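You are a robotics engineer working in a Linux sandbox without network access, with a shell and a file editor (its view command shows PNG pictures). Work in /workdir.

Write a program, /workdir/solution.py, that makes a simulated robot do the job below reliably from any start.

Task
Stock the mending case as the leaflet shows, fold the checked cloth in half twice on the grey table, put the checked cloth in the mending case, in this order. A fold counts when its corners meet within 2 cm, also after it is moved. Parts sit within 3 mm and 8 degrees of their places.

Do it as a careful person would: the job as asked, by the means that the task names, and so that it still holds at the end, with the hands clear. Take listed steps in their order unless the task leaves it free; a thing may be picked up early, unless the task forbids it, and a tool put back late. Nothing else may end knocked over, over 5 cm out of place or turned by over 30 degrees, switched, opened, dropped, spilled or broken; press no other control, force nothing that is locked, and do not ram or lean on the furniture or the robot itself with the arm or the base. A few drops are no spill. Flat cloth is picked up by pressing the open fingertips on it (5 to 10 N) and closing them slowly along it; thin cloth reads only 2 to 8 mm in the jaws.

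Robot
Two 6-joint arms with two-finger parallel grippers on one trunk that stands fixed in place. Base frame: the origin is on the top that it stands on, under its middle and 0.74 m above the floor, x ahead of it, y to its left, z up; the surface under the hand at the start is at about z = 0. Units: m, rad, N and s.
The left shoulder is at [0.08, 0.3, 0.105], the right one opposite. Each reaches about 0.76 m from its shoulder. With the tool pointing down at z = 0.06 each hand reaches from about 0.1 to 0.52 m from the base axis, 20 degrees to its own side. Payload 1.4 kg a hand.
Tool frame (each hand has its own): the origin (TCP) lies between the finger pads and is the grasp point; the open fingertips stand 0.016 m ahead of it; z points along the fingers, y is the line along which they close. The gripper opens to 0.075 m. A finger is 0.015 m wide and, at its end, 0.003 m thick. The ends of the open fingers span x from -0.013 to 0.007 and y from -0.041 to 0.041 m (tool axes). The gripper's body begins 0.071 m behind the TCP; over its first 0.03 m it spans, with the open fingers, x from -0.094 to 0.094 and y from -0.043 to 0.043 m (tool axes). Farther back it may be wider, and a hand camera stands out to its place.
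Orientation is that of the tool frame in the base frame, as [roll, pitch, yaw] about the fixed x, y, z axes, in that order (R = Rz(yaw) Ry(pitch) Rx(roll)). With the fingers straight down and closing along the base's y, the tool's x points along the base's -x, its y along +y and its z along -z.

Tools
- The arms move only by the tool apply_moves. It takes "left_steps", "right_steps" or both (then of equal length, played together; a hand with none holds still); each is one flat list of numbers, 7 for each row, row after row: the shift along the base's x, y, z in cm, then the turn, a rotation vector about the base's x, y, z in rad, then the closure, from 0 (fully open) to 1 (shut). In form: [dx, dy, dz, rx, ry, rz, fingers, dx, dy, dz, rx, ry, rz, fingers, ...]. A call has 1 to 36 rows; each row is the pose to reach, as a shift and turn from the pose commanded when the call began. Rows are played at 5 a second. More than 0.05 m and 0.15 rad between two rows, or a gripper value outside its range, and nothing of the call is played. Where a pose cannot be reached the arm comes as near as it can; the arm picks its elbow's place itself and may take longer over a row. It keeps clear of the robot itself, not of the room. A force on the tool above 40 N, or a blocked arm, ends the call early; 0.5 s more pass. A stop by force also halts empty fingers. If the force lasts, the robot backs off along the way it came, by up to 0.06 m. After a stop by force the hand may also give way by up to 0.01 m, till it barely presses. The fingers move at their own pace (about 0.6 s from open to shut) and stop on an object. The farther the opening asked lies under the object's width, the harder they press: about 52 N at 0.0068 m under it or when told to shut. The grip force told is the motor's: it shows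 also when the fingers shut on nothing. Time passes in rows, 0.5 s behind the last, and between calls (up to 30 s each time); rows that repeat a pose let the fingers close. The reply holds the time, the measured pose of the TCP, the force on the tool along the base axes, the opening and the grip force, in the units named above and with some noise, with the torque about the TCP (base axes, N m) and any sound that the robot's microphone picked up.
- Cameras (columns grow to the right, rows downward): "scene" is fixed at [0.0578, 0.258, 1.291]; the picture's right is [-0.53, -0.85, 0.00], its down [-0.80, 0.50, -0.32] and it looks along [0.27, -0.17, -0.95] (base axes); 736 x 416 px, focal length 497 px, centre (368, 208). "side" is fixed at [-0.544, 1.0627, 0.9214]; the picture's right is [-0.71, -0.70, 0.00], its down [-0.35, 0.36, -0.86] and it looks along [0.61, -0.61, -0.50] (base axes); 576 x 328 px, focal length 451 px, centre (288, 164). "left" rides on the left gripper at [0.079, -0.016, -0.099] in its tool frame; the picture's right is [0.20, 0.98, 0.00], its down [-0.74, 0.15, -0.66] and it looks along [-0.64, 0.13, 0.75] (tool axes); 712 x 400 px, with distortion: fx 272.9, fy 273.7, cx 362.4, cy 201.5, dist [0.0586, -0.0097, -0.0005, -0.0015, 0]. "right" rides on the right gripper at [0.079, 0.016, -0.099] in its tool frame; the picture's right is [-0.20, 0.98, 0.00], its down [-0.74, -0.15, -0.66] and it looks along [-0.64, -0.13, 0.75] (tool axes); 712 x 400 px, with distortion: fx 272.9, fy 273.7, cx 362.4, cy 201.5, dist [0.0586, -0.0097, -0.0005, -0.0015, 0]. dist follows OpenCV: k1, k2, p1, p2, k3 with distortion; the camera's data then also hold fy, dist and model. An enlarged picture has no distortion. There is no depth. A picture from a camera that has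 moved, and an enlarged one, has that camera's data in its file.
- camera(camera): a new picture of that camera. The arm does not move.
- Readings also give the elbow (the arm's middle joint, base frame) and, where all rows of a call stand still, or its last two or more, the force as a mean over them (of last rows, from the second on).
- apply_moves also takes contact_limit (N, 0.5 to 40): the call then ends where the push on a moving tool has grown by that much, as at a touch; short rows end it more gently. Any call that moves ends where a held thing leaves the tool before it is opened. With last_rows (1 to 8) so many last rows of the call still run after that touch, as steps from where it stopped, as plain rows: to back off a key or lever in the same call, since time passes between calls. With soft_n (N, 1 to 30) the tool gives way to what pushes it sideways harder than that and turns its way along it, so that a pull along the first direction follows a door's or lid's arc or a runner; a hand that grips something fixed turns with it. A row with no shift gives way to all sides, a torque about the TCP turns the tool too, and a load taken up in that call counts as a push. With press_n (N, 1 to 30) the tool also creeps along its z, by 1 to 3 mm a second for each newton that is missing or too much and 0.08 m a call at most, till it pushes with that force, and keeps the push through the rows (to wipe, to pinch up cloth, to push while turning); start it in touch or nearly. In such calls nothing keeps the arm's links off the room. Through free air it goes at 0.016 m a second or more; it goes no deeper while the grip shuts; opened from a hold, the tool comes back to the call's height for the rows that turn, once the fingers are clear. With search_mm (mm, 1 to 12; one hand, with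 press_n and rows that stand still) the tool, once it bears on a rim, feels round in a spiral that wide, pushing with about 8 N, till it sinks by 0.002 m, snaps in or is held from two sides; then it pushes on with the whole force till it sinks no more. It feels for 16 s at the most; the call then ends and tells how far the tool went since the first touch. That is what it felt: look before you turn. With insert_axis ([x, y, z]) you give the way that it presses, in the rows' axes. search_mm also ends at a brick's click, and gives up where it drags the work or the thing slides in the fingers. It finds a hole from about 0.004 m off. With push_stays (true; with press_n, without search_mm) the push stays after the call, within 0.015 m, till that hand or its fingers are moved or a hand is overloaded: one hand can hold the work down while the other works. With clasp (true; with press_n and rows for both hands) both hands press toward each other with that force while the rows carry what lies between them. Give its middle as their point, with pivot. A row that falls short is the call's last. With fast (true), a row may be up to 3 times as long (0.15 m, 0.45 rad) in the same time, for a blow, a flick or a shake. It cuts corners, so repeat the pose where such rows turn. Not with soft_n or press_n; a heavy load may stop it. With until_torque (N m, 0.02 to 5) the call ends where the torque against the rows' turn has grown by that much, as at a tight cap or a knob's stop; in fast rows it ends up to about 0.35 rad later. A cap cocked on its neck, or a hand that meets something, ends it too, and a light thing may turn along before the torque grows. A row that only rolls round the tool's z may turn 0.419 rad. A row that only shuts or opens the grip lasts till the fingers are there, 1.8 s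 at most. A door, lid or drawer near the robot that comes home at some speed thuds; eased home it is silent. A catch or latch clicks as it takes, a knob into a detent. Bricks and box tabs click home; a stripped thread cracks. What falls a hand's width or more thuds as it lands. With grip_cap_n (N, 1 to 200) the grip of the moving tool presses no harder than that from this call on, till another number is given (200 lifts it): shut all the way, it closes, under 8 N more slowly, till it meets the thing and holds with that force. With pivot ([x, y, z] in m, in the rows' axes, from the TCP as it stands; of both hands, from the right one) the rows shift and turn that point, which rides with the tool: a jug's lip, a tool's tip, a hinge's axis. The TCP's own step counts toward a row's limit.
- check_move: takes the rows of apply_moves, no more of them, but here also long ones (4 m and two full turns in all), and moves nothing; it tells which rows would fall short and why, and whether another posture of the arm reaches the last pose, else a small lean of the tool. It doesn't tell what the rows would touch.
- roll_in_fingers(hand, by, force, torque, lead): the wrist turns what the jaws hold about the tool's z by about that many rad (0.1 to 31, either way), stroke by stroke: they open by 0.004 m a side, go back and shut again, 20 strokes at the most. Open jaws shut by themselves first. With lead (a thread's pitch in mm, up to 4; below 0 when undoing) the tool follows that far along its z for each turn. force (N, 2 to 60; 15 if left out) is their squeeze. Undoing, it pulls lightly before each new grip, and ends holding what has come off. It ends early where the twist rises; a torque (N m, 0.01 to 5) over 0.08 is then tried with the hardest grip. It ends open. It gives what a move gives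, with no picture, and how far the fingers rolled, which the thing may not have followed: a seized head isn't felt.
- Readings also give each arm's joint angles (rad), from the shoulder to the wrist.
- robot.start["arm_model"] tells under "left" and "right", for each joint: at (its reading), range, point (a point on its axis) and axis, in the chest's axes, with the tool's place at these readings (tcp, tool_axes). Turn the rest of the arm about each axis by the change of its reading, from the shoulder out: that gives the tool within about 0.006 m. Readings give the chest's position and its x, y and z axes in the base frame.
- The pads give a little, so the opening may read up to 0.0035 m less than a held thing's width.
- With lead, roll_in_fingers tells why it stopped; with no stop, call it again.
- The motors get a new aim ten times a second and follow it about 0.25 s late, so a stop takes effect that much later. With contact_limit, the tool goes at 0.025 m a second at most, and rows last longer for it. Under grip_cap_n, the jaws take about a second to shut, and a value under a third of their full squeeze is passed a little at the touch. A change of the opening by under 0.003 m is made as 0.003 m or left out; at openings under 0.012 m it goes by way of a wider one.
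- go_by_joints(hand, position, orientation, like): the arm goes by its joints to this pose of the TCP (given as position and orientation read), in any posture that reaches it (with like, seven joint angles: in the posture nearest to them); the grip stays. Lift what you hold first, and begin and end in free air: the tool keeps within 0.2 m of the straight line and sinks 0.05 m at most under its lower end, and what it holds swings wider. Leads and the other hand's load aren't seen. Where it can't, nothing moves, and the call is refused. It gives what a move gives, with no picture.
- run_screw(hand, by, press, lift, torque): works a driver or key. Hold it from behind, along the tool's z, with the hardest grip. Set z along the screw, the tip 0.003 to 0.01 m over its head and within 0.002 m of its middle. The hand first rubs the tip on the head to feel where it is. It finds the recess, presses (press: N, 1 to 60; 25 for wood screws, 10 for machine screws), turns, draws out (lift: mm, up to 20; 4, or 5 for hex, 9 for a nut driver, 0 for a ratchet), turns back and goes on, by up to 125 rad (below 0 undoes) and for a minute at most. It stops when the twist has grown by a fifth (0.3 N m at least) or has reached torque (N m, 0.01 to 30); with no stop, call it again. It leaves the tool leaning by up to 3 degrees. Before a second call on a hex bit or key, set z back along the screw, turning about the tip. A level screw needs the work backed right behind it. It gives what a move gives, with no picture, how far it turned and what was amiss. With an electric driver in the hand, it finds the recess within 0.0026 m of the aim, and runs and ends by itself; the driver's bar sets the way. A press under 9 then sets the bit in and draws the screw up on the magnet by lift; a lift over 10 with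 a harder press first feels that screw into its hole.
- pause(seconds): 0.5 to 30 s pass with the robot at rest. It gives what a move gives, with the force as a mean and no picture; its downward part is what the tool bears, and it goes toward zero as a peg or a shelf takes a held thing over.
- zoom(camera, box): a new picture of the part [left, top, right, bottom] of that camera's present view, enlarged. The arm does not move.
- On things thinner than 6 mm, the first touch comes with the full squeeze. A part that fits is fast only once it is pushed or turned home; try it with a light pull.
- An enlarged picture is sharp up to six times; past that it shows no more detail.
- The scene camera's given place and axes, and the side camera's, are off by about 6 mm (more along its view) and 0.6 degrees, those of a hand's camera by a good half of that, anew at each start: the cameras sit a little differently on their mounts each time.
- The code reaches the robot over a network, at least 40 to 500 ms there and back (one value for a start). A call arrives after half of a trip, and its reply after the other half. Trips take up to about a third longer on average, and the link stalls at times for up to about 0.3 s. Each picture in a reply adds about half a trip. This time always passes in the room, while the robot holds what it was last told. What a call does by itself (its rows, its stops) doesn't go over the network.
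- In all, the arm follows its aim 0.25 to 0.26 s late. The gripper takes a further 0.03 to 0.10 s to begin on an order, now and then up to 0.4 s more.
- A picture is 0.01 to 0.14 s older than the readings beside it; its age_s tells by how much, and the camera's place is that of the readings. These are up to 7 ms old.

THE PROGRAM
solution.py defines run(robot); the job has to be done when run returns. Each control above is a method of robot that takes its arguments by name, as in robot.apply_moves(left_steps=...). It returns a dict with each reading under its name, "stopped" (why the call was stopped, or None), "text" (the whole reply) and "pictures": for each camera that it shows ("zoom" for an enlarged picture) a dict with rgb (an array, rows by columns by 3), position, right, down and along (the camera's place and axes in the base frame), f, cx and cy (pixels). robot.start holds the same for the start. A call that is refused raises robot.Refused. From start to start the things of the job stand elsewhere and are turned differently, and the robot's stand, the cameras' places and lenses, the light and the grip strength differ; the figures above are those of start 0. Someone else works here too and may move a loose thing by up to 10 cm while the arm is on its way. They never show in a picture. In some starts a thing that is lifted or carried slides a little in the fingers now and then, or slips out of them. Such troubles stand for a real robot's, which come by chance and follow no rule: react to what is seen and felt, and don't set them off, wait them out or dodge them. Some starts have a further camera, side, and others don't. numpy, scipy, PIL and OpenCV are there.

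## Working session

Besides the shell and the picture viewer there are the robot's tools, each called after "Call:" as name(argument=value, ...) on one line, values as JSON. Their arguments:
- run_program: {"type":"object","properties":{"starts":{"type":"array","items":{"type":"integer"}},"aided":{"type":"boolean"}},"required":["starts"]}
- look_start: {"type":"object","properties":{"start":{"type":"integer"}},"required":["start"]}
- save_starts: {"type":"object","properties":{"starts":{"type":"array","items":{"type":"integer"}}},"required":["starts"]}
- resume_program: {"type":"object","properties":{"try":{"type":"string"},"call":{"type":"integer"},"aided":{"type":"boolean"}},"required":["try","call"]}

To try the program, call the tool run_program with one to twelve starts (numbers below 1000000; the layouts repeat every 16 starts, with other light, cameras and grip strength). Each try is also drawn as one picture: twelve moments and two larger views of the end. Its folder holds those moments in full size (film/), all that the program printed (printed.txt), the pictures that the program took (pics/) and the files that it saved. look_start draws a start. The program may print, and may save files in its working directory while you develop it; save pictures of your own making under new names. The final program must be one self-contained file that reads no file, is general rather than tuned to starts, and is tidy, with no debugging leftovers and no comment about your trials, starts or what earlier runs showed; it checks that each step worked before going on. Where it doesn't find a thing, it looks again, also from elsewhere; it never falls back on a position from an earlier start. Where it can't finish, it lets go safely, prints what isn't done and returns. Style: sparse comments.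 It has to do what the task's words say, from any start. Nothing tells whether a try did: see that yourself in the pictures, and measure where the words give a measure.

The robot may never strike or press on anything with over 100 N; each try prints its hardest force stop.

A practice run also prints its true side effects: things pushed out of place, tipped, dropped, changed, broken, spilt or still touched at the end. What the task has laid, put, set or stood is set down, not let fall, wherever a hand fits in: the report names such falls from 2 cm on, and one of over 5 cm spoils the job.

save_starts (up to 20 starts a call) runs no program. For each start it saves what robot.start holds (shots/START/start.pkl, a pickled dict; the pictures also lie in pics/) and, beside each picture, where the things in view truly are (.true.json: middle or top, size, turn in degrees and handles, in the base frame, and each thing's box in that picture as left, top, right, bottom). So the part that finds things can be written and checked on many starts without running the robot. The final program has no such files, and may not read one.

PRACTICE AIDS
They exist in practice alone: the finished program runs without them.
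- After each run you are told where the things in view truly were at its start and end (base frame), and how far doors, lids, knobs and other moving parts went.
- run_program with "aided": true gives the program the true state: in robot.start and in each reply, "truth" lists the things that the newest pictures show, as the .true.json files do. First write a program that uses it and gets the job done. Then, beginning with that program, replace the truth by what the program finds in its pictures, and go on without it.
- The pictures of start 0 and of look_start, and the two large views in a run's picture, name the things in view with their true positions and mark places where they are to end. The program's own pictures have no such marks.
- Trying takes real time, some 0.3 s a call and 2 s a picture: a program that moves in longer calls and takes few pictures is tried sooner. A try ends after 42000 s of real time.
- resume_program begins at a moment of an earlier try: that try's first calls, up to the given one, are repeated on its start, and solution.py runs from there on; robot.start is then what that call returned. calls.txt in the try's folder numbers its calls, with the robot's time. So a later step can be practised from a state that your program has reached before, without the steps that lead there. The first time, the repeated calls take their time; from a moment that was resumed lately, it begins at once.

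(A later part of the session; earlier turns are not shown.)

```bash
cd /workdir && python3 - <<'E'
from ed import *
f='7_cloth.py'
sub(f,"self.go((-.19, .17, .3), (-.23, .17, .5), (-.125, .11, .3), (-.09, .05, .3))","self.go((-.14, .17, .3), (-.18, .17, .5), (-.09, .12, .3), (-.06, .05, .3))")
E
cat > x/c10.py <<'E'

def run(robot):
  try:
    n,rig=ready(robot); T.update(now=1,room=1); virtual_parts(rig); f=Folder(rig)
    f.survey(); f.fold(FirstFold); save_state(f,rig,'fold1'); f.fold(SecondFold); save_state(f,rig,'fold2')
    f.arrange(flat(apply(f.tray,.27*X)),-Y,-Y,.025); save_state(f,rig,'slid'); f.stow(); f.survey()
  except Exception as e: dev('CRASH',repr(e),[(x.name,x.lineno) for x in traceback.extract_tb(e.__traceback__)])
E
python3 bx.py x/c10.py && python3 -u mock.py 0 13 2 6 9 | cut -c1-190
```

```text
2092 lines
== 0
15 26s  slide [0.3    0.1698 0.    ] -0.2 left right [0.36 0.33 0.32 0.28] [0.36 0.1  0.28 0.06] expect sheet [300. 170.] 0.00 [340. 340.] 0.93
31 60s  TIGHT r ['fold', 'make', 'take_up', 'pinch'] 4 [ 0.5  -0.02  0.03] own 185 range 0.34
32 62s  TIGHT r ['make', 'take_up', 'pinch', 'squeeze'] 4 [ 0.5  -0.02  0.03] own 173 range 0.23
33 66s  TIGHT r ['take_up', 'pinch', 'go', 'carry'] 8 [ 0.49 -0.01  0.03] own 176 range 0.25
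55 125s  slide [0.28   0.1348 0.    ] 1.5708 left [0.4  0.28 0.25 0.24] expect sheet [296. 173.] 0.79 [166. 333.] 1.00
65 148s  slide [0.28   0.1348 0.    ] 0.7854 right [0.19 0.21 0.18 0.05] expect sheet [286.  95.] 1.57 [166. 333.] 1.00
75 168s  slide [0.28   0.1348 0.    ] 0.0 left [0.27 0.13 0.26 0.17] expect sheet [270. 135.] 1.57 [166. 333.] 1.00
95 218s  TIGHT r ['fold', 'make', 'go', 'carry'] 3 [ 0.26 -0.06  0.07] own 156 range 1.11
96 220s  TIGHT r ['fold', 'make', 'stroke_open', 'pin_and_open'] -9 [ 0.26 -0.07  0.05] own 137 range 1.02
97 223s  TIGHT r ['make', 'stroke_open', 'go', 'carry'] -2 [ 0.24 -0.06  0.06] own 132 range 1.02
99 228s  TIGHT r ['make', 'stroke_open', 'go', 'carry'] 11 [ 0.29 -0.06  0.07] own 206 range 0.87
100 230s  TIGHT r ['fold', 'make', 'stroke_open', 'pin_and_open'] -1 [ 0.27 -0.07  0.06] own 181 range 0.93
101 232s  TIGHT r ['fold', 'make', 'leave', 'carry'] 5 [ 0.26 -0.07  0.07] own 169 range 0.69
110 253s  TIGHT l ['<module>', 'run', 'arrange', 'slide'] 12 [0.59 0.11 0.06] own 96 range 0.11
112 258s  slide [0.4443 0.1298 0.    ] 0.0 left [0.41 0.13 0.49 0.13] expect sheet [444. 130.] 0.00 [166. 166.] 1.00
== 13
5 3s  TIGHT r ['stand_aside', 'go_to_any', 'travel', 'follow'] -29 [ 0.15 -0.72  0.29] own 153 range 0.22
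16 31s  slide [0.3  0.03 0.  ] -0.2 left right [0.32 0.17 0.32 0.14] [ 0.32 -0.06  0.28 -0.08] expect sheet [300.  30.] 0.00 [340. 340.] 0.93
52 120s  TIGHT l ['run', 'fold', 'arrange', 'slide'] 79 [0.49 0.12 0.17] own 6 range 0.52
55 131s  slide [ 0.28  -0.005  0.   ] 1.5708 left [0.42 0.19 0.14 0.03] expect sheet [267.  -5.] 1.57 [166. 333.] 1.00
75 180s  TIGHT r ['fold', 'make', 'stroke_open', 'pin_and_open'] -17 [ 0.23 -0.21  0.05] own 109 range 0.56
76 183s  TIGHT r ['make', 'stroke_open', 'go', 'carry'] -15 [ 0.23 -0.21  0.05] own 111 range 0.57
79 190s  TIGHT r ['fold', 'make', 'stroke_open', 'pin_and_open'] 12 [ 0.27 -0.21  0.06] own 142 range 0.9
91 217s  slide [ 0.3969 -0.0313  0.    ] 0.0 right [ 0.4  -0.04  0.44 -0.06] expect sheet [397. -31.] 0.00 [166. 166.] 1.00
== 2
15 26s  slide [0.3  0.03 0.  ] -0.2 left right [0.32 0.11 0.32 0.14] [ 0.32 -0.12  0.28 -0.08] expect sheet [300.  30.] 0.00 [340. 340.] 0.93
54 129s  slide [ 0.28  -0.005  0.   ] 1.5708 left [0.42 0.19 0.14 0.03] expect sheet [267.  -5.] 1.57 [166. 333.] 1.00
90 217s  slide [ 0.3983 -0.0976  0.    ] 0.0 right [ 0.37 -0.02  0.4  -0.11] expect sheet [398. -98.] 0.00 [166. 166.] 1.00
== 6
15 27s  slide [0.3   0.168 0.   ] -0.2 left right [0.36 0.33 0.32 0.28] [0.36 0.1  0.28 0.06] expect sheet [300. 168.] 0.00 [340. 340.] 0.93
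31 62s  TIGHT r ['fold', 'make', 'take_up', 'pinch'] 5 [ 0.5  -0.02  0.03] own 184 range 0.33
32 64s  TIGHT r ['make', 'take_up', 'pinch', 'squeeze'] 5 [ 0.5  -0.02  0.03] own 171 range 0.22
33 68s  TIGHT r ['take_up', 'pinch', 'go', 'carry'] 9 [ 0.49 -0.02  0.03] own 174 range 0.24
56 133s  slide [0.28  0.133 0.   ] 1.5708 left [0.36 0.28 0.18 0.05] expect sheet [261.  76.] 1.57 [166. 333.] 1.00
64 151s  slide [0.28  0.133 0.   ] 0.0 left [0.27 0.12 0.29 0.17] expect sheet [280. 133.] 1.57 [166. 333.] 1.00
83 200s  TIGHT r ['fold', 'make', 'go', 'carry'] 4 [ 0.26 -0.06  0.07] own 157 range 1.12
84 202s  TIGHT r ['fold', 'make', 'stroke_open', 'pin_and_open'] -11 [ 0.25 -0.08  0.05] own 138 range 1.02
85 205s  TIGHT r ['make', 'stroke_open', 'go', 'carry'] -7 [ 0.24 -0.07  0.05] own 133 range 1.03
87 211s  TIGHT r ['make', 'stroke_open', 'go', 'carry'] 8 [ 0.29 -0.06  0.07] own 207 range 0.87
88 212s  TIGHT r ['fold', 'make', 'stroke_open', 'pin_and_open'] 0 [ 0.29 -0.07  0.06] own 182 range 0.92
89 215s  TIGHT r ['fold', 'make', 'leave', 'carry'] 6 [ 0.26 -0.07  0.07] own 169 range 0.68
100 242s  slide [0.4349 0.128  0.    ] 0.0 left [0.41 0.13 0.48 0.12] expect sheet [435. 128.] 0.00 [166. 166.] 1.00
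== 9
15 26s  slide [0.3  0.03 0.  ] -0.2 left right [0.35 0.14 0.32 0.14] [ 0.35 -0.09  0.28 -0.08] expect sheet [300.  30.] 0.00 [340. 340.] 0.93
54 125s  slide [ 0.28  -0.005  0.   ] 1.5708 left [0.42 0.19 0.14 0.03] expect sheet [267.  -5.] 1.57 [166. 333.] 1.00
67 154s  TIGHT r ['fold', 'make', 'take_up', 'pinch'] 5 [ 0.39 -0.21  0.05] own 212 range 0.65
68 156s  TIGHT r ['make', 'take_up', 'pinch', 'squeeze'] 2 [ 0.41 -0.21  0.05] own 210 range 0.61
69 160s  TIGHT r ['take_up', 'pinch', 'go', 'carry'] 5 [ 0.41 -0.21  0.05] own 211 range 0.62
74 175s  TIGHT r ['fold', 'make', 'stroke_open', 'pin_and_open'] 4 [ 0.25 -0.21  0.05] own 118 range 0.59
75 178s  TIGHT r ['make', 'stroke_open', 'go', 'carry'] 11 [ 0.23 -0.21  0.05] own 120 range 0.59
90 213s  slide [ 0.434 -0.066  0.   ] 0.0 right [ 0.37 -0.01  0.44 -0.07] expect sheet [434. -66.] 0.00 [166. 166.] 1.00
```

```bash
cd /workdir && python3 - <<'E'
from ed import *
f='7_cloth.py'
sub(f,"(max(self.tray[1, 3], -.28) + .15) * Y","max(self.tray[1, 3] + .15, .55 * self.tray[1, 3] + .08) * Y")
sub(f,"""        self.square_up(beside + [.28, .125, 0])
""","""        self.square_up(beside + [.28, .16, 0])
        self.splays = dict(zip(self.arms, (.68, .44)))
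""")
E
python3 bx.py x/c10.py && python3 -u mock.py 0 13 2 9 | cut -c1-190
```

```text
2093 lines
== 0
15 26s  slide [0.3    0.1698 0.    ] -0.2 left right [0.36 0.33 0.32 0.28] [0.36 0.1  0.28 0.06] expect sheet [300. 170.] 0.00 [340. 340.] 0.93
31 60s  TIGHT r ['fold', 'make', 'take_up', 'pinch'] 4 [ 0.5  -0.02  0.03] own 185 range 0.34
32 62s  TIGHT r ['make', 'take_up', 'pinch', 'squeeze'] 4 [ 0.5  -0.02  0.03] own 173 range 0.23
33 66s  TIGHT r ['take_up', 'pinch', 'go', 'carry'] 8 [ 0.49 -0.01  0.03] own 176 range 0.25
55 125s  slide [0.28   0.1348 0.    ] 1.5708 left [0.4  0.28 0.25 0.24] expect sheet [296. 173.] 0.79 [166. 333.] 1.00
65 148s  slide [0.28   0.1348 0.    ] 0.7854 right [0.19 0.21 0.18 0.05] expect sheet [286.  95.] 1.57 [166. 333.] 1.00
75 168s  slide [0.28   0.1348 0.    ] 0.0 left [0.27 0.13 0.26 0.17] expect sheet [270. 135.] 1.57 [166. 333.] 1.00
96 220s  TIGHT r ['fold', 'make', 'stroke_open', 'pin_and_open'] 2 [ 0.25 -0.03  0.06] own 109 range 1.08
97 223s  TIGHT r ['make', 'stroke_open', 'go', 'carry'] 11 [ 0.23 -0.03  0.06] own 109 range 0.99
115 262s  slide [0.4443 0.1298 0.    ] 0.0 left [0.39 0.16 0.48 0.12] expect sheet [444. 130.] 0.00 [166. 166.] 1.00
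== 13
5 3s  TIGHT r ['stand_aside', 'go_to_any', 'travel', 'follow'] -29 [ 0.15 -0.72  0.29] own 153 range 0.22
16 31s  slide [0.3    0.0743 0.    ] -0.2 left right [0.32 0.17 0.32 0.19] [ 0.32 -0.06  0.28 -0.04] expect sheet [300.  74.] 0.00 [340. 340.] 0.93
54 123s  TIGHT l ['run', 'fold', 'arrange', 'slide'] 109 [0.46 0.17 0.18] own 10 range 0.6
57 133s  slide [0.28   0.0393 0.    ] 1.5708 left [0.38 0.24 0.14 0.02] expect sheet [274.  20.] 1.57 [166. 333.] 1.00
65 149s  slide [0.28   0.0393 0.    ] 0.0 left [0.29 0.06 0.29 0.08] expect sheet [280.  39.] 1.57 [166. 333.] 1.00
78 177s  TIGHT r ['fold', 'make', 'take_up', 'pinch'] 6 [ 0.4  -0.17  0.05] own 215 range 0.68
79 179s  TIGHT r ['make', 'take_up', 'pinch', 'squeeze'] 4 [ 0.42 -0.17  0.04] own 213 range 0.64
80 183s  TIGHT r ['take_up', 'pinch', 'go', 'carry'] 7 [ 0.42 -0.17  0.05] own 214 range 0.65
103 239s  slide [ 0.3969 -0.0313  0.    ] 0.0 left [ 0.38  0.03  0.41 -0.07] expect sheet [397. -31.] 0.00 [166. 166.] 1.00
== 2
15 26s  slide [0.3    0.0378 0.    ] -0.2 left right [0.32 0.11 0.32 0.15] [ 0.32 -0.12  0.28 -0.07] expect sheet [300.  38.] 0.00 [340. 340.] 0.93
54 127s  slide [0.28   0.0028 0.    ] 1.5708 left [0.42 0.2  0.14 0.03] expect sheet [267.   3.] 1.57 [166. 333.] 1.00
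90 216s  slide [ 0.3983 -0.0976  0.    ] 0.0 right [ 0.38 -0.01  0.41 -0.15] expect sheet [398. -98.] 0.00 [166. 166.] 1.00
== 9
15 26s  slide [0.3    0.0552 0.    ] -0.2 left right [0.35 0.14 0.32 0.17] [ 0.35 -0.09  0.28 -0.06] expect sheet [300.  55.] 0.00 [340. 340.] 0.93
49 113s  TIGHT l ['run', 'fold', 'arrange', 'slide'] 116 [0.49 0.15 0.17] own 8 range 0.52
52 124s  slide [0.28   0.0202 0.    ] 1.5708 left [0.42 0.22 0.14 0.05] expect sheet [267.  20.] 1.57 [166. 333.] 1.00
90 215s  slide [ 0.434 -0.066  0.   ] 0.0 left [ 0.38  0.03  0.45 -0.09] expect sheet [434. -66.] 0.00 [166. 166.] 1.00
```

Call:
run_program(starts=[6,9,13,29,2,0], aided=true)

```text
start 6: the program ran to its end; ended at 175 s after 111 calls; force stops 0; side effects: none; picture: runs/044_start6/film.png
truly, at the start (base frame, m): cotton spool middle [0.381, -0.362, 0.017], turned -148.0 degrees; cotton spool middle [0.199, -0.219, 0.017], turned 176.0 degrees; cotton spool middle [0.358, -0.48, 0.017], turned -150.0 degrees; cotton spool middle [0.137, -0.377, 0.017], turned 28.0 degrees; cotton spool middle [0.444, -0.449, 0.017], turned 179.0 degrees; pin pot middle [0.237, -0.303, 0.013], turned 19.0 degrees; thimble middle [0.129, -0.243, 0.011], turned -41.0 degrees; needle tube middle [0.496, -0.3, 0.031], turned -67.0 degrees; tape measure middle [0.555, -0.318, 0.008], turned -37.0 degrees; checked cloth middle [0.4, 0.235, 0.001], its own corners [[0.222, 0.401, 0.002], [0.237, 0.067, 0.001], [0.569, 0.076, 0.001], [0.554, 0.409, 0.001]], 100% lying open; grey table top [0.348, 0.08, 0.0], turned -90.0 degrees; mending case top [0.441, -0.142, 0.005], turned -90.0 degrees; mending case middle [0.398, -0.142, 0.017], turned -90.0 degrees; mending kit leaflet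 middle [0.666, 0.253, 0.143], turned -89.0 degrees
truly, at the end (base frame, m): cotton spool middle [0.381, -0.362, 0.017], turned -148.0 degrees; cotton spool middle [0.199, -0.219, 0.017], turned 176.0 degrees; cotton spool middle [0.358, -0.48, 0.017], turned -150.0 degrees; cotton spool middle [0.137, -0.377, 0.017], turned 28.0 degrees; pin pot middle [0.237, -0.303, 0.013], turned 19.0 degrees; thimble middle [0.129, -0.243, 0.011], turned -41.0 degrees; needle tube middle [0.496, -0.3, 0.031], turned -67.0 degrees; tape measure middle [0.555, -0.318, 0.008], turned -37.0 degrees; checked cloth middle [0.336, 0.212, 0.002], its own corners [[0.269, 0.383, 0.001], [0.496, 0.148, 0.001], [0.508, 0.159, 0.001], [0.281, 0.384, 0.001]], 56% lying open; grey table top [0.348, 0.08, 0.0], turned -90.0 degrees; mending case top [0.441, -0.142, 0.005], turned -90.0 degrees; mending case middle [0.398, -0.142, 0.017], turned -90.0 degrees

start 9: the program ran to its end; ended at 357 s after 180 calls; force stops 0; side effects: none; picture: runs/044_start9/film.png
truly, at the start (base frame, m): cotton spool middle [0.367, -0.557, 0.017], turned -92.0 degrees; cotton spool middle [0.422, -0.606, 0.017], turned 103.0 degrees; cotton spool middle [0.454, -0.67, 0.017], turned 170.0 degrees; cotton spool middle [0.14, -0.508, 0.017], turned 2.0 degrees; cotton spool middle [0.188, -0.489, 0.017], turned 12.0 degrees; pin pot middle [0.661, -0.443, 0.013], turned 84.0 degrees; thimble middle [0.395, -0.515, 0.011], turned 91.0 degrees; needle tube middle [0.45, -0.559, 0.031], turned -173.0 degrees; tape measure middle [0.298, -0.525, 0.008], turned -175.0 degrees; checked cloth middle [0.336, 0.042, 0.001], its own corners [[0.105, 0.118, 0.002], [0.256,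 -0.179, 0.001], [0.555, -0.034, 0.001], [0.404, 0.264, 0.001]], 100% lying open; grey table top [0.348, -0.12, 0.0], turned -90.0 degrees; mending case top [0.441, -0.342, 0.005], turned -90.0 degrees; mending kit leaflet middle [0.66, 0.069, 0.143], turned -92.0 degrees; mending case middle [0.398, -0.342, 0.017], turned -90.0 degrees
truly, at the end (base frame, m): cotton spool middle [0.367, -0.557, 0.017], turned -92.0 degrees; cotton spool middle [0.422, -0.606, 0.017], turned 103.0 degrees; cotton spool middle [0.454, -0.67, 0.017], turned 170.0 degrees; cotton spool middle [0.14, -0.508, 0.017], turned 2.0 degrees; cotton spool middle [0.188, -0.489, 0.017], turned 12.0 degrees; pin pot middle [0.661, -0.443, 0.013], turned 84.0 degrees; thimble middle [0.395, -0.515, 0.011], turned 91.0 degrees; needle tube middle [0.45, -0.559, 0.031], turned -173.0 degrees; tape measure middle [0.298, -0.525, 0.008], turned -175.0 degrees; checked cloth middle [0.443, -0.334, 0.011], its own corners [[0.331, -0.309, 0.006], [0.482, -0.363, 0.014], [0.355, -0.239, 0.012], [0.349, -0.254, 0.006]], 31% lying open; grey table top [0.348, -0.12, 0.0], turned -90.0 degrees; mending case top [0.441, -0.342, 0.005], turned -90.0 degrees; mending case middle [0.398, -0.342, 0.017], turned -90.0 degrees

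start 13: the program ran to its end; ended at 326 s after 176 calls; force stops 0; side effects: none; picture: runs/044_start13/film.png
truly, at the start (base frame, m): cotton spool middle [0.056, -0.473, 0.017], turned -27.0 degrees; cotton spool middle [0.288, -0.62, 0.017], turned 107.0 degrees; cotton spool middle [0.468, -0.498, 0.017], turned 150.0 degrees; cotton spool middle [0.14, -0.47, 0.017], turned 128.0 degrees; cotton spool middle [0.198, -0.545, 0.017], turned -156.0 degrees; pin pot middle [0.396, -0.567, 0.013], turned 113.0 degrees; thimble middle [0.585, -0.343, 0.011], turned 150.0 degrees; needle tube middle [0.487, -0.581, 0.031], turned -117.0 degrees; tape measure middle [0.256, -0.475, 0.008], turned 70.0 degrees; checked cloth middle [0.334, 0.066, 0.001], its own corners [[0.168, 0.244, 0.002], [0.159, -0.089, 0.001], [0.491, -0.105, 0.001], [0.5, 0.229, 0.001]], 100% lying open; grey table top [0.298, -0.07, 0.0], turned -90.0 degrees; mending case top [0.391, -0.292, 0.005], turned -90.0 degrees; mending kit leaflet middle [0.613, 0.055, 0.143], turned -87.0 degrees
truly, at the end (base frame, m): cotton spool middle [0.056, -0.473, 0.017], turned -27.0 degrees; cotton spool middle [0.288, -0.62, 0.017], turned 107.0 degrees; cotton spool middle [0.468, -0.498, 0.017], turned 150.0 degrees; cotton spool middle [0.14, -0.47, 0.017], turned 128.0 degrees; cotton spool middle [0.198, -0.545, 0.017], turned -156.0 degrees; pin pot middle [0.396, -0.567, 0.013], turned 113.0 degrees; thimble middle [0.585, -0.343, 0.011], turned 150.0 degrees; needle tube middle [0.487, -0.581, 0.031], turned -117.0 degrees; tape measure middle [0.256, -0.475, 0.008], turned 70.0 degrees; checked cloth middle [0.385, -0.301, 0.011], its own corners [[0.299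, -0.217, 0.006], [0.414, -0.354, 0.031], [0.306, -0.21, 0.022], [0.307, -0.203, 0.006]], 28% lying open; grey table top [0.298, -0.07, 0.0], turned -90.0 degrees; mending case top [0.391, -0.292, 0.005], turned -90.0 degrees; mending case middle [0.348, -0.292, 0.017], turned -90.0 degrees

start 29: the program ran to its end; ended at 294 s after 162 calls; force stops 0; side effects: none; picture: runs/044_start29/film.png
truly, at the start (base frame, m): cotton spool middle [0.056, -0.473, 0.017], turned -27.0 degrees; cotton spool middle [0.288, -0.62, 0.017], turned 107.0 degrees; cotton spool middle [0.468, -0.498, 0.017], turned 150.0 degrees; cotton spool middle [0.14, -0.47, 0.017], turned 128.0 degrees; cotton spool middle [0.198, -0.545, 0.017], turned -156.0 degrees; pin pot middle [0.396, -0.567, 0.013], turned 113.0 degrees; thimble middle [0.585, -0.343, 0.011], turned 150.0 degrees; needle tube middle [0.487, -0.581, 0.031], turned -117.0 degrees; tape measure middle [0.256, -0.475, 0.008], turned 70.0 degrees; checked cloth middle [0.334, 0.066, 0.001], its own corners [[0.168, 0.244, 0.002], [0.159, -0.089, 0.001], [0.491, -0.105, 0.001], [0.5, 0.229, 0.001]], 100% lying open; grey table top [0.298, -0.07, 0.0], turned -90.0 degrees; mending case top [0.391, -0.292, 0.005], turned -90.0 degrees; mending kit leaflet middle [0.613, 0.055, 0.143], turned -87.0 degrees
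truly, at the end (base frame, m): cotton spool middle [0.056, -0.473, 0.017], turned -27.0 degrees; cotton spool middle [0.288, -0.62, 0.017], turned 107.0 degrees; cotton spool middle [0.468, -0.498, 0.017], turned 150.0 degrees; cotton spool middle [0.14, -0.47, 0.017], turned 128.0 degrees; cotton spool middle [0.198, -0.545, 0.017], turned -156.0 degrees; pin pot middle [0.396, -0.567, 0.013], turned 113.0 degrees; thimble middle [0.585, -0.343, 0.011], turned 150.0 degrees; needle tube middle [0.487, -0.581, 0.031], turned -117.0 degrees; tape measure middle [0.256, -0.475, 0.008], turned 70.0 degrees; checked cloth middle [0.384, -0.258, 0.016], its own corners [[0.383, -0.119, 0.001], [0.393, -0.259, 0.009], [0.277, -0.213, 0.029], [0.405, -0.121, 0.001]], 33% lying open; grey table top [0.298, -0.07, 0.0], turned -90.0 degrees; mending case top [0.391, -0.292, 0.005], turned -90.0 degrees; mending case middle [0.348, -0.292, 0.017], turned -90.0 degrees

start 2: the program ran to its end; ended at 278 s after 160 calls; force stops 0; side effects: none; picture: runs/044_start2/film.png
truly, at the start (base frame, m): cotton spool middle [0.306, -0.59, 0.017], turned 42.0 degrees; cotton spool middle [0.118, -0.582, 0.017], turned -128.0 degrees; cotton spool middle [0.396, -0.587, 0.017], turned -150.0 degrees; cotton spool middle [-0.015, -0.398, 0.017], turned 23.0 degrees; cotton spool middle [0.114, -0.524, 0.017], turned 66.0 degrees; pin pot middle [0.403, -0.642, 0.013], turned 72.0 degrees; thimble middle [0.24, -0.616, 0.011], turned 137.0 degrees; needle tube middle [0.537, -0.478, 0.031], turned -17.0 degrees; tape measure middle [0.127, -0.659, 0.008], turned 171.0 degrees; checked cloth middle [0.277, -0.04, 0.001], its own corners [[0.059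, 0.07, 0.002], [0.166, -0.246, 0.001], [0.483, -0.146, 0.001], [0.377, 0.17, 0.001]], 100% lying open; grey table top [0.298, -0.17, 0.0], turned -90.0 degrees; mending case top [0.391, -0.392, 0.005], turned -90.0 degrees; mending case middle [0.348, -0.392, 0.017], turned -90.0 degrees; mending kit leaflet middle [0.613, -0.023, 0.143], turned -88.0 degrees
truly, at the end (base frame, m): cotton spool middle [0.306, -0.59, 0.017], turned 42.0 degrees; cotton spool middle [0.118, -0.582, 0.017], turned -128.0 degrees; cotton spool middle [0.396, -0.587, 0.017], turned -150.0 degrees; cotton spool middle [-0.015, -0.398, 0.017], turned 23.0 degrees; cotton spool middle [0.114, -0.524, 0.017], turned 66.0 degrees; pin pot middle [0.403, -0.642, 0.013], turned 72.0 degrees; thimble middle [0.24, -0.616, 0.011], turned 137.0 degrees; needle tube middle [0.537, -0.478, 0.031], turned -17.0 degrees; tape measure middle [0.127, -0.659, 0.008], turned 171.0 degrees; checked cloth middle [0.39, -0.39, 0.011], its own corners [[0.304, -0.322, 0.006], [0.332, -0.354, 0.027], [0.298, -0.302, 0.013], [0.31, -0.306, 0.006]], 28% lying open; grey table top [0.298, -0.17, 0.0], turned -90.0 degrees; mending case top [0.391, -0.392, 0.005], turned -90.0 degrees; mending case middle [0.348, -0.392, 0.017], turned -90.0 degrees

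start 0: the program ran to its end; ended at 396 s after 179 calls; force stops 0; side effects: none; picture: runs/044_start0/film.png
truly, at the start (base frame, m): cotton spool middle [0.608, -0.289, 0.017], turned -85.0 degrees; cotton spool middle [0.57, -0.341, 0.017], turned -99.0 degrees; cotton spool middle [0.171, -0.197, 0.017], turned 55.0 degrees; cotton spool middle [0.337, -0.315, 0.017], turned 88.0 degrees; cotton spool middle [0.617, -0.213, 0.017], turned -111.0 degrees; pin pot middle [0.293, -0.381, 0.013], turned 149.0 degrees; thimble middle [0.333, -0.47, 0.011], turned -112.0 degrees; needle tube middle [0.398, -0.299, 0.031], turned 33.0 degrees; tape measure middle [0.475, -0.467, 0.008], turned -158.0 degrees; checked cloth middle [0.386, 0.232, 0.001], its own corners [[0.227, 0.417, 0.002], [0.205, 0.084, 0.001], [0.536, 0.055, 0.001], [0.559, 0.388, 0.001]], 100% lying open; grey table top [0.348, 0.08, 0.0], turned -90.0 degrees; mending case top [0.441, -0.142, 0.005], turned -90.0 degrees; mending case middle [0.398, -0.142, 0.017], turned -90.0 degrees; mending kit leaflet middle [0.647, 0.203, 0.143], turned -90.0 degrees
truly, at the end (base frame, m): cotton spool middle [0.608, -0.289, 0.017], turned -85.0 degrees; cotton spool middle [0.57, -0.341, 0.017], turned -99.0 degrees; cotton spool middle [0.171, -0.197, 0.017], turned 55.0 degrees; cotton spool middle [0.337, -0.315, 0.017], turned 88.0 degrees; cotton spool middle [0.617, -0.213, 0.017], turned -111.0 degrees; pin pot middle [0.293, -0.381, 0.013], turned 149.0 degrees; thimble middle [0.333, -0.47, 0.011], turned -112.0 degrees; needle tube middle [0.398, -0.299, 0.031], turned 33.0 degrees; tape measure middle [0.475, -0.467, 0.008], turned -158.0 degrees; checked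 cloth middle [0.435, -0.108, 0.017], its own corners [[0.424, 0.036, 0.001], [0.459, -0.202, 0.006], [0.337, -0.066, 0.023], [0.449, 0.046, 0.001]], 39% lying open; grey table top [0.348, 0.08, 0.0], turned -90.0 degrees; mending case top [0.441, -0.142, 0.005], turned -90.0 degrees; mending kit leaflet middle [0.647, 0.203, 0.143], turned -90.0 degrees
```

```bash
cd /workdir && ./cg2 044 ready1 | grep -Ev "^guess|^found|^slide|now pressed|splays|^beside" | cut -c1-150 | sed 's/^now //'
```

```text
== 0
l pinch 3:-1,-3,1
r pinch 2:-1,2,1
TIGHT r ['fold', 'make', 'take_up', 'pinch'] 2 [0.49 -0.02 0.03] own 176 range 0.36
TIGHT r ['make', 'take_up', 'pinch', 'squeeze'] 0 [0.5 -0.02 0.03] own 166 range 0.27
shut 175,361,2 150,28,1 449,1,1 472,328,3 | 472,312,-2 451,15,1
TIGHT r ['take_up', 'pinch', 'go', 'carry'] 5 [0.48 -0.02 0.03] own 169 range 0.29
GAP 2.6 2.9
hanging 444,378,46 461,45,40 464,39,348 459,359,352 | 459,347,351 462,54,348
trailing 407,376,1 403,43,2 275,34,158 274,359,164 | 274,345,163 274,49,157
l aim_at_other_end 0:-2,-2,1
r aim_at_other_end 1:-0,1,2
held l3:14,-2,11 r2:14,1,12 gaps 2.6 2.6
aimed 406,376,1 403,42,2 372,38,68 367,361,64 | 368,347,61 373,52,66
down 409,375,1 403,43,1 390,45,12 391,369,11 | 393,355,8 391,59,10
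open 410,375,1 403,43,1 397,44,5 397,369,11 | 394,356,8 391,59,10
away 410,375,1 403,43,2 408,45,1 422,369,1 | 395,413,90 389,-2,85
sheet [350. 205.] 1.57 [340. 184.] 0.90 | 03:12,-6 z1,1 12:5,2 z2,1 | max 13 0.018 0.54
sheet [278. 159.] 0.00 [189. 337.] 0.93 | 03:22,-7 z1,1 12:28,0 z2,1 | max 28 0.017 0.57
sheet [354. 290.] 1.50 [191. 335.] 0.92 | 03:8,19 z1,1 12:2,28 z2,1 | max 28 0.017 0.56
sheet [286. 147.] 1.51 [191. 339.] 0.92 | 03:8,21 z1,1 12:1,30 z2,1 | max 30 0.018 0.57
l pinch 1:-3,-42,2 2:-2,-12,1
shut 135,207,1 466,180,2 442,216,2 145,232,1 | 443,210,2 442,78,2
GAP 2.6 2.9
l aim_at_other_end 0:-20,-35,1 3:-10,-8,1
held l2:5,-3,16 gaps 2.4 2.6
aimed 237,216,1 453,55,1 337,238,50 247,243,1 | 339,234,54 340,110,46
down 237,218,1 399,55,16 277,232,11 249,247,1 | 278,228,15 253,104,17
open 217,226,1 373,56,17 270,231,25 228,255,1 | 272,225,35 245,101,27
move l 20 [283.3 288.6 97. ] F [-1.6, -0.8, -1.4] gap 0.0504 0.1 left hand out of reach, approached as far as the arm can: row 19 (row 19: joint 4, 6 
move r 20 [240.6 41.4 100.6] F [0.7, 2.9, 1.5] gap 0.0502 0.2 left hand out of reach, approached as far as the arm can: row 19 (row 19: joint 4, 6 at 
away 224,223,1 385,55,14 241,241,21 237,256,1 | 281,279,85 241,48,86
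sheet [310. 154.] 1.51 [195. 180.] 0.92 | 221,221,1 382,53,14 238,239,21 234,254,1 | max 35 0.029 0.31
sheet [438. 126.] 1.51 [195. 179.] 0.92 | 349,192,1 512,29,15 366,211,21 361,225,1 | max 35 0.028 0.31
TIGHT r ['stow', 'settle', 'quiver', 'follow'] 10 [0.41 -0.01 0.03] own 224 range 0.86
TIGHT r ['<module>', 'run', 'stow', 'squeeze'] 7 [0.41 -0.02 0.03] own 229 range 0.96
shut | 349,192,1 513,24,15 365,210,21 362,225,1 | max 35 0.038 0.3
GAP 2.9
laid | 424,36,1 459,-203,6 338,-66,23 449,46,1 | max 26 0.052 0.37
sheet [434. -105.] 1.37 [283. 190.] 0.76 | 424,36,1 459,-202,6 337,-66,23 449,46,1 | max 26 0.043 0.39
== 2
l pinch 3:0,-3,1
r pinch 2:-3,-0,1
shut 130,188,2 159,-145,1 460,-124,1 428,202,2 | 429,191,-2 460,-107,2
GAP 2.8 2.8
hanging 457,243,43 482,-88,40 463,-90,348 462,224,349 | 461,213,346 462,-78,348
trailing 396,250,1 415,-82,2 272,-96,160 275,225,166 | 274,213,163 272,-81,162
l aim_at_other_end 0:1,-2,1
r aim_at_other_end 1:-5,-3,2
held l3:10,1,11 r2:17,2,15 gaps 2.8 2.8
aimed 396,250,1 415,-82,2 368,-100,61 370,228,65 | 369,217,62 371,-83,63
down 394,250,1 420,-81,1 401,-81,5 384,241,13 | 384,231,10 402,-63,7
open 394,250,1 419,-80,1 404,-80,10 390,240,14 | 385,230,10 404,-63,7
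away 394,250,1 419,-81,2 431,-76,3 408,244,2 | 379,291,82 412,-120,82
sheet [347. 75.] 0.08 [183. 341.] 0.91 | 03:14,-7 z1,2 12:12,5 z2,3 | max 15 0.016 0.54
TIGHT l ['run', 'fold', 'arrange', 'slide'] 129 [0.2 -0.13 0.09] own 8 range 0.45
sheet [265. -24.] 1.52 [186. 339.] 0.89 | 03:8,14 z1,1 12:-2,15 z2,4 | max 16 0.017 0.55
sheet [276. -7.] 1.53 [184. 339.] 0.90 | 03:8,12 z1,2 12:-3,12 z2,2 | max 14 0.016 0.55
l pinch 1:-3,-15,2 2:-6,-3,2
shut 128,50,1 434,39,1 450,64,3 135,63,1 | 434,41,0 442,-61,7
GAP 4.2 2.2
l aim_at_other_end 0:5,-16,1 3:9,-1,1
held l1:2,2,18 l2:26,13,0 gaps 3.9 2.2
aimed 234,85,1 342,87,51 352,117,53 239,100,1 | 339,87,53 340,-4,50
down 232,84,1 261,82,16 263,114,17 235,103,1 | 258,81,18 273,-7,18
open 208,76,1 249,69,22 244,112,31 210,97,1 | 253,85,32 264,-13,30
away 215,77,1 245,65,20 210,108,17 219,101,1 | 238,141,80 282,-69,82
sheet [305. 34.] 0.18 [173. 184.] 0.88 | @218,66 -8,-11,1 22,-23,20 -12,20,17 -4,13,1 | max 54 0.034 0.28
sheet [389. -86.] 1.56 [184. 171.] 0.90 | @311,-41 -9,-9,1 18,-26,20 -8,22,17 -2,14,1 | max 54 0.034 0.28
shut | @310,-48 -8,-6,1 17,-32,20 -8,22,17 -1,16,1 | max 59 0.033 0.27
GAP 3.1
laid | @311,-321 -7,-1,6 21,-33,26 -13,19,13 -1,15,6 | max 63 0.045 0.27
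sheet [395. -361.] 0.07 [172. 179.] 0.91 | @311,-321 -7,-1,6 21,-33,27 -13,19,13 -1,15,6 | max 63 0.036 0.28
== 6
l pinch 3:0,-5,1
r pinch 2:0,1,1
TIGHT r ['fold', 'make', 'take_up', 'pinch'] 8 [0.51 -0.02 0.03] own 199 range 0.39
TIGHT r ['make', 'take_up', 'pinch', 'squeeze'] 8 [0.52 -0.02 0.03] own 184 range 0.27
shut 157,344,2 169,11,1 468,17,1 454,344,3 | 455,331,-1 468,32,1
TIGHT r ['take_up', 'pinch', 'go', 'carry'] 12 [0.5 -0.01 0.03] own 188 range 0.29
GAP 2.7 2.5
hanging 464,381,44 475,48,34 464,36,343 459,360,351 | 460,346,349 461,52,343
trailing 411,373,1 409,40,2 273,33,161 273,358,161 | 274,346,162 273,49,158
l aim_at_other_end 0:-1,-2,1
r aim_at_other_end 1:-0,1,2
held l3:13,-2,13 r2:15,-0,10 gaps 2.7 2.5
aimed 407,372,1 412,38,2 375,34,69 369,359,62 | 371,346,61 375,50,65
down 406,372,1 410,38,2 398,40,15 394,363,9 | 395,352,8 398,56,11
open 406,372,1 411,38,1 406,38,3 400,362,8 | 395,352,8 398,56,11
TIGHT r ['fold', 'make', 'leave', 'carry'] 63 [0.39 0. 0.08] own 122 range 0.02
away 406,372,1 411,38,1 424,38,1 414,364,3 | 395,409,89 399,-3,86
sheet [348. 195.] 0.01 [180. 356.] 0.88 | 03:8,-8 z1,3 12:13,0 z1,1 | max 13 0.015 0.55
sheet [277. 164.] 1.57 [355. 181.] 0.89 | 03:10,-8 z1,1 12:16,0 z1,1 | max 16 0.015 0.55
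sheet [340. 213.] 0.78 [183. 352.] 0.89 | 03:12,1 z1,1 12:12,11 z1,1 | max 16 0.015 0.56
CRASH Trouble('the right arm has no free way') [('run', 2091), ('fold', 1958), ('arrange', 1950), ('slide', 1934), ('travel', 1005)]
== 9
l pinch 3:1,-4,1
r pinch 2:-1,2,1
shut 136,214,2 168,-118,1 468,-92,1 434,234,1 | 433,222,-3 468,-78,0
GAP 2.0 2.2
hanging 453,265,46 470,-68,40 462,-72,348 459,243,352 | 460,233,348 462,-61,345
trailing 399,262,1 400,-72,2 274,-79,161 277,246,166 | 276,235,164 273,-66,159
l aim_at_other_end 0:3,-2,1
r aim_at_other_end 1:-3,-0,2
held l3:10,0,11 r2:14,1,12 gaps 2.0 2.0
aimed 399,262,1 399,-72,2 370,-79,65 373,247,64 | 373,236,60 371,-65,63
down 401,261,1 399,-72,1 389,-69,12 384,258,12 | 382,247,8 390,-54,10
open 400,261,1 399,-71,1 397,-69,9 388,255,14 | 382,247,7 391,-53,10
away 400,261,1 399,-72,2 408,-67,1 416,256,3 | 382,308,81 395,-110,86
sheet [346. 91.] 0.01 [189. 339.] 0.90 | 03:16,-5 z1,3 12:9,5 z2,1 | max 16 0.018 0.55
TIGHT l ['run', 'fold', 'arrange', 'slide'] 101 [0.18 -0.14 0.06] own 7 range 0.22
sheet [263. -15.] 1.54 [193. 337.] 0.91 | 03:5,26 z1,2 12:-1,34 z2,1 | max 34 0.015 0.57
sheet [275. 14.] 1.54 [192. 336.] 0.91 | 03:4,21 z1,3 12:-1,29 z2,2 | max 29 0.015 0.57
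l pinch 1:2,-40,2 2:1,-11,2
TIGHT r ['fold', 'make', 'take_up', 'pinch'] 6 [0.39 -0.21 0.05] own 213 range 0.66
TIGHT r ['make', 'take_up', 'pinch', 'squeeze'] 4 [0.41 -0.21 0.05] own 211 range 0.61
shut 126,70,1 458,43,2 430,88,3 133,96,2 | 429,76,-1 428,-56,3
TIGHT r ['take_up', 'pinch', 'go', 'carry'] 7 [0.41 -0.21 0.05] own 211 range 0.63
GAP 1.9 3.7
l pinch 2:-6,-5,16
shut 134,62,1 467,42,2 455,80,25 157,105,2 | 451,73,-1 435,-51,10
GAP 1.9 3.6
l pinch 2:-7,-4,14
shut 138,62,1 472,40,1 484,76,20 183,121,2 | 480,64,-1 435,-51,10
GAP 2.6 3.6
l aim_at_other_end 3:-16,-18,2
held l2:3,3,-7 gaps 2.6 3.6
aimed 217,55,1 406,11,19 339,134,69 248,125,2 | 341,118,53 341,-1,49
down 215,57,1 363,4,15 286,136,31 248,130,2 | 286,120,15 270,3,15
open 192,62,1 344,5,14 274,137,35 224,133,1 | 282,120,32 263,0,30
away 197,66,1 344,-4,15 244,150,7 234,137,1 | 284,179,80 268,-50,86
sheet [292. 42.] 1.49 [206. 192.] 0.83 | 204,60,1 351,-10,15 251,144,7 241,131,1 | max 96 0.029 0.32
sheet [420. -60.] 1.54 [205. 190.] 0.84 | 330,-48,1 481,-109,14 372,39,7 362,25,1 | max 96 0.029 0.33
TIGHT r ['<module>', 'run', 'stow', 'squeeze'] 10 [0.39 -0.21 0.04] own 177 range 1.0
shut | 331,-51,1 478,-118,13 370,30,6 360,15,1 | max 90 0.03 0.32
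GAP 1.4
laid | 331,-309,6 482,-363,16 355,-239,12 349,-254,6 | max 74 0.042 0.31
sheet [423. -325.] 0.09 [192. 201.] 0.82 | 331,-309,6 482,-363,14 355,-239,12 349,-254,6 | max 74 0.042 0.31
== 13
l pinch 3:-0,-3,1
r pinch 2:-0,1,1
shut 154,239,2 164,-94,1 464,-89,1 451,239,2 | 451,225,-2 463,-74,1
GAP 2.6 2.8
hanging 467,278,46 474,-55,45 464,-57,353 460,263,353 | 461,251,349 462,-42,352
trailing 406,285,1 414,-48,1 275,-60,159 275,266,165 | 274,252,164 273,-44,160
l aim_at_other_end 0:2,-3,1
r aim_at_other_end 1:-0,-0,1
held l3:12,0,12 r2:17,-1,14 gaps 2.6 2.8
aimed 405,285,1 415,-48,1 372,-62,62 371,265,64 | 370,252,62 371,-46,63
down 404,285,1 420,-46,1 401,-45,8 391,280,12 | 391,266,9 400,-29,9
open 404,285,1 420,-46,1 408,-45,13 397,280,11 | 391,268,8 401,-30,9
away 403,285,1 420,-46,2 434,-42,3 411,282,2 | 388,327,82 406,-87,84
sheet [352. 110.] 0.07 [181. 342.] 0.90 | 03:8,-3 z1,2 12:14,4 z2,3 | max 14 0.016 0.54
TIGHT l ['run', 'fold', 'arrange', 'slide'] 75 [0.23 -0.12 0.09] own 10 range 0.54
sheet [264. -2.] 1.53 [185. 342.] 0.90 | 03:4,9 z1,1 12:-2,22 z2,2 | max 22 0.015 0.56
sheet [274. 31.] 0.03 [341. 185.] 0.90 | 03:3,8 z1,2 12:-3,20 z2,2 | max 20 0.016 0.55
l pinch 1:0,-27,2 2:-3,-7,2
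TIGHT r ['fold', 'make', 'take_up', 'pinch'] 5 [0.41 -0.17 0.05] own 214 range 0.67
TIGHT r ['make', 'take_up', 'pinch', 'squeeze'] 3 [0.42 -0.17 0.04] own 212 range 0.62
shut 123,84,1 456,85,2 430,120,1 127,95,1 | 427,98,2 439,-18,6
TIGHT r ['take_up', 'pinch', 'go', 'carry'] 7 [0.42 -0.17 0.05] own 213 range 0.64
GAP 2.8 2.2
l aim_at_other_end 0:2,-14,1 3:7,-2,1
held l2:22,3,8 gaps 2.8 2.2
aimed 238,115,1 421,-24,21 345,156,47 243,127,1 | 340,133,53 340,23,49
down 238,118,1 348,-20,32 266,129,9 244,134,1 | 263,107,16 263,-0,14
open 211,115,1 332,-15,21 256,129,22 217,134,1 | 257,108,34 256,-5,30
away 221,116,1 347,-9,23 226,131,15 227,136,1 | 252,167,82 268,-57,86
sheet [311. 50.] 0.01 [176. 181.] 0.91 | 216,126,1 341,0,23 221,141,15 222,146,1 | max 21 0.043 0.29
sheet [391. -22.] 1.29 [180. 178.] 0.90 | 318,73,1 405,-82,23 326,85,15 329,90,1 | max 20 0.043 0.29
sheet [394. -35.] 1.55 [183. 178.] 0.90 | 301,45,1 420,-87,23 307,58,17 307,64,1 | max 21 0.035 0.28
TIGHT r ['<module>', 'run', 'stow', 'squeeze'] 11 [0.37 -0.18 0.04] own 166 range 1.0
shut | 301,41,1 416,-97,20 307,53,17 308,60,1 | max 20 0.036 0.28
GAP 4.6
laid | 299,-217,6 413,-354,33 306,-210,21 307,-204,6 | max 17 0.046 0.27
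sheet [394. -307.] 1.55 [186. 177.] 0.89 | 299,-217,6 414,-354,31 306,-210,22 307,-203,6 | max 18 0.044 0.28
== 29
l pinch 3:1,-4,1
r pinch 2:0,2,1
shut 164,264,2 161,-70,1 460,-79,1 457,249,2 | 458,236,-4 460,-64,0
GAP 2.6 2.9
hanging 458,291,46 477,-42,45 464,-45,352 463,274,353 | 461,263,348 461,-32,352
trailing 397,297,1 413,-35,2 275,-50,159 276,275,166 | 274,264,164 273,-35,160
l aim_at_other_end 0:-2,-2,1
r aim_at_other_end 1:-1,1,2
held l3:12,-2,10 r2:15,-0,15 gaps 2.6 2.9
aimed 396,298,1 413,-35,2 373,-51,62 370,275,66 | 372,263,62 373,-35,63
down 396,298,1 413,-34,1 397,-36,9 383,292,15 | 387,280,10 397,-19,9
open 396,298,1 413,-34,1 406,-34,13 388,290,16 | 386,279,8 399,-18,9
away 396,298,1 413,-35,2 429,-32,3 413,293,1 | 383,338,81 404,-76,84
sheet [348. 124.] 0.07 [186. 339.] 0.91 | 03:17,-5 z1,1 12:16,3 z2,3 | max 17 0.016 0.56
sheet [256. 19.] 1.55 [185. 338.] 0.92 | 03:6,18 z1,1 12:0,25 z2,2 | max 25 0.015 0.56
sheet [271. 41.] 1.54 [184. 338.] 0.91 | 03:6,15 z1,1 12:0,21 z2,2 | max 21 0.016 0.56
l pinch 1:-9,-24,2 2:-9,-3,2
TIGHT r ['fold', 'make', 'take_up', 'pinch'] 4 [0.39 -0.17 0.05] own 215 range 0.71
TIGHT r ['make', 'take_up', 'pinch', 'squeeze'] 2 [0.41 -0.17 0.05] own 214 range 0.67
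shut 125,95,1 452,80,1 448,108,6 141,122,1 | 439,92,-1 431,-18,7
TIGHT r ['take_up', 'pinch', 'go', 'carry'] 4 [0.41 -0.17 0.05] own 214 range 0.68
GAP 2.6 2.2
l aim_at_other_end 3:-16,-7,1
held l2:6,-2,-6 gaps 2.6 2.2
aimed 236,110,1 413,84,19 335,159,65 250,138,1 | 340,140,53 340,38,50
down 236,111,1 346,83,5 284,138,28 250,142,1 | 287,118,16 266,19,17
open 212,114,1 314,91,7 265,135,34 227,146,1 | 282,121,32 259,14,30
away 222,111,1 343,82,5 228,145,13 238,145,1 | 287,181,80 258,-36,88
sheet [309. 56.] 0.03 [170. 188.] 0.90 | 220,101,1 341,72,5 225,135,13 235,135,1 | max 37 0.042 0.29
sheet [382. -7.] 1.55 [187. 173.] 0.90 | 296,41,1 412,11,5 303,75,13 312,75,1 | max 119 0.043 0.29
shut | 293,34,1 404,4,5 294,63,12 307,65,1 | max 115 0.045 0.28
GAP 2.9
laid | 383,-119,1 393,-260,10 277,-213,29 405,-121,1 | max 22 0.056 0.32
sheet [386. -236.] 0.71 [224. 201.] 0.73 | 383,-119,1 393,-259,9 277,-213,29 405,-121,1 | max 22 0.049 0.33
```

```bash
cd /workdir && python3 - <<'E'
from ed import *
f='7_cloth.py'
sub(f,"hang=.36, short=.012","hang=.34, short=.024")
sub(f,"2, (.023, .03)","2, (.027, .03)")
sub(f,"""        self.go((.05, .325, 1), (.095, .29, .8), (.2, .16, .3))
""","""        self.go((.035, .31, 1), (.075, .28, .8), (.2, .16, .3))
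""")
sub(f,"""        self.go((.15, .12, .1), (.095, .06))
""","""        self.corners = {arm: corner + .045 * self.onward for arm, corner in self.corners.items()}
        self.go((.115, .12, .1), (.06, .06))
""")
sub(f,"""        self.go((-.025, .04, .3), (0, .012, .3))
""","""        self.go((-.025, .04, .3), (0, .008, 0))
""")
sub(f,"""        self.pin_and_open(0, .3, .04)
        self.go(*[(-back, height, .3, .04) for back, height in ((0, .006), (.008, .012), (.015, .04))], step=.006)
""","""        self.pin_and_open(0, -.08, .03)
        self.go(*[(-back, height, -.08, .03) for back, height in ((0, .008), (.008, .014), (.015, .04))], step=.006)
""")
E
python3 bx.py x/c10.py && python3 -u mock.py 0 2 | grep -v slide | cut -c1-190
```

```text
2094 lines
== 0
31 60s  TIGHT r ['fold', 'make', 'take_up', 'pinch'] 4 [ 0.5  -0.02  0.03] own 185 range 0.34
32 62s  TIGHT r ['make', 'take_up', 'pinch', 'squeeze'] 4 [ 0.5  -0.02  0.03] own 173 range 0.23
33 66s  TIGHT r ['take_up', 'pinch', 'go', 'carry'] 8 [ 0.49 -0.01  0.03] own 176 range 0.25
== 2
```

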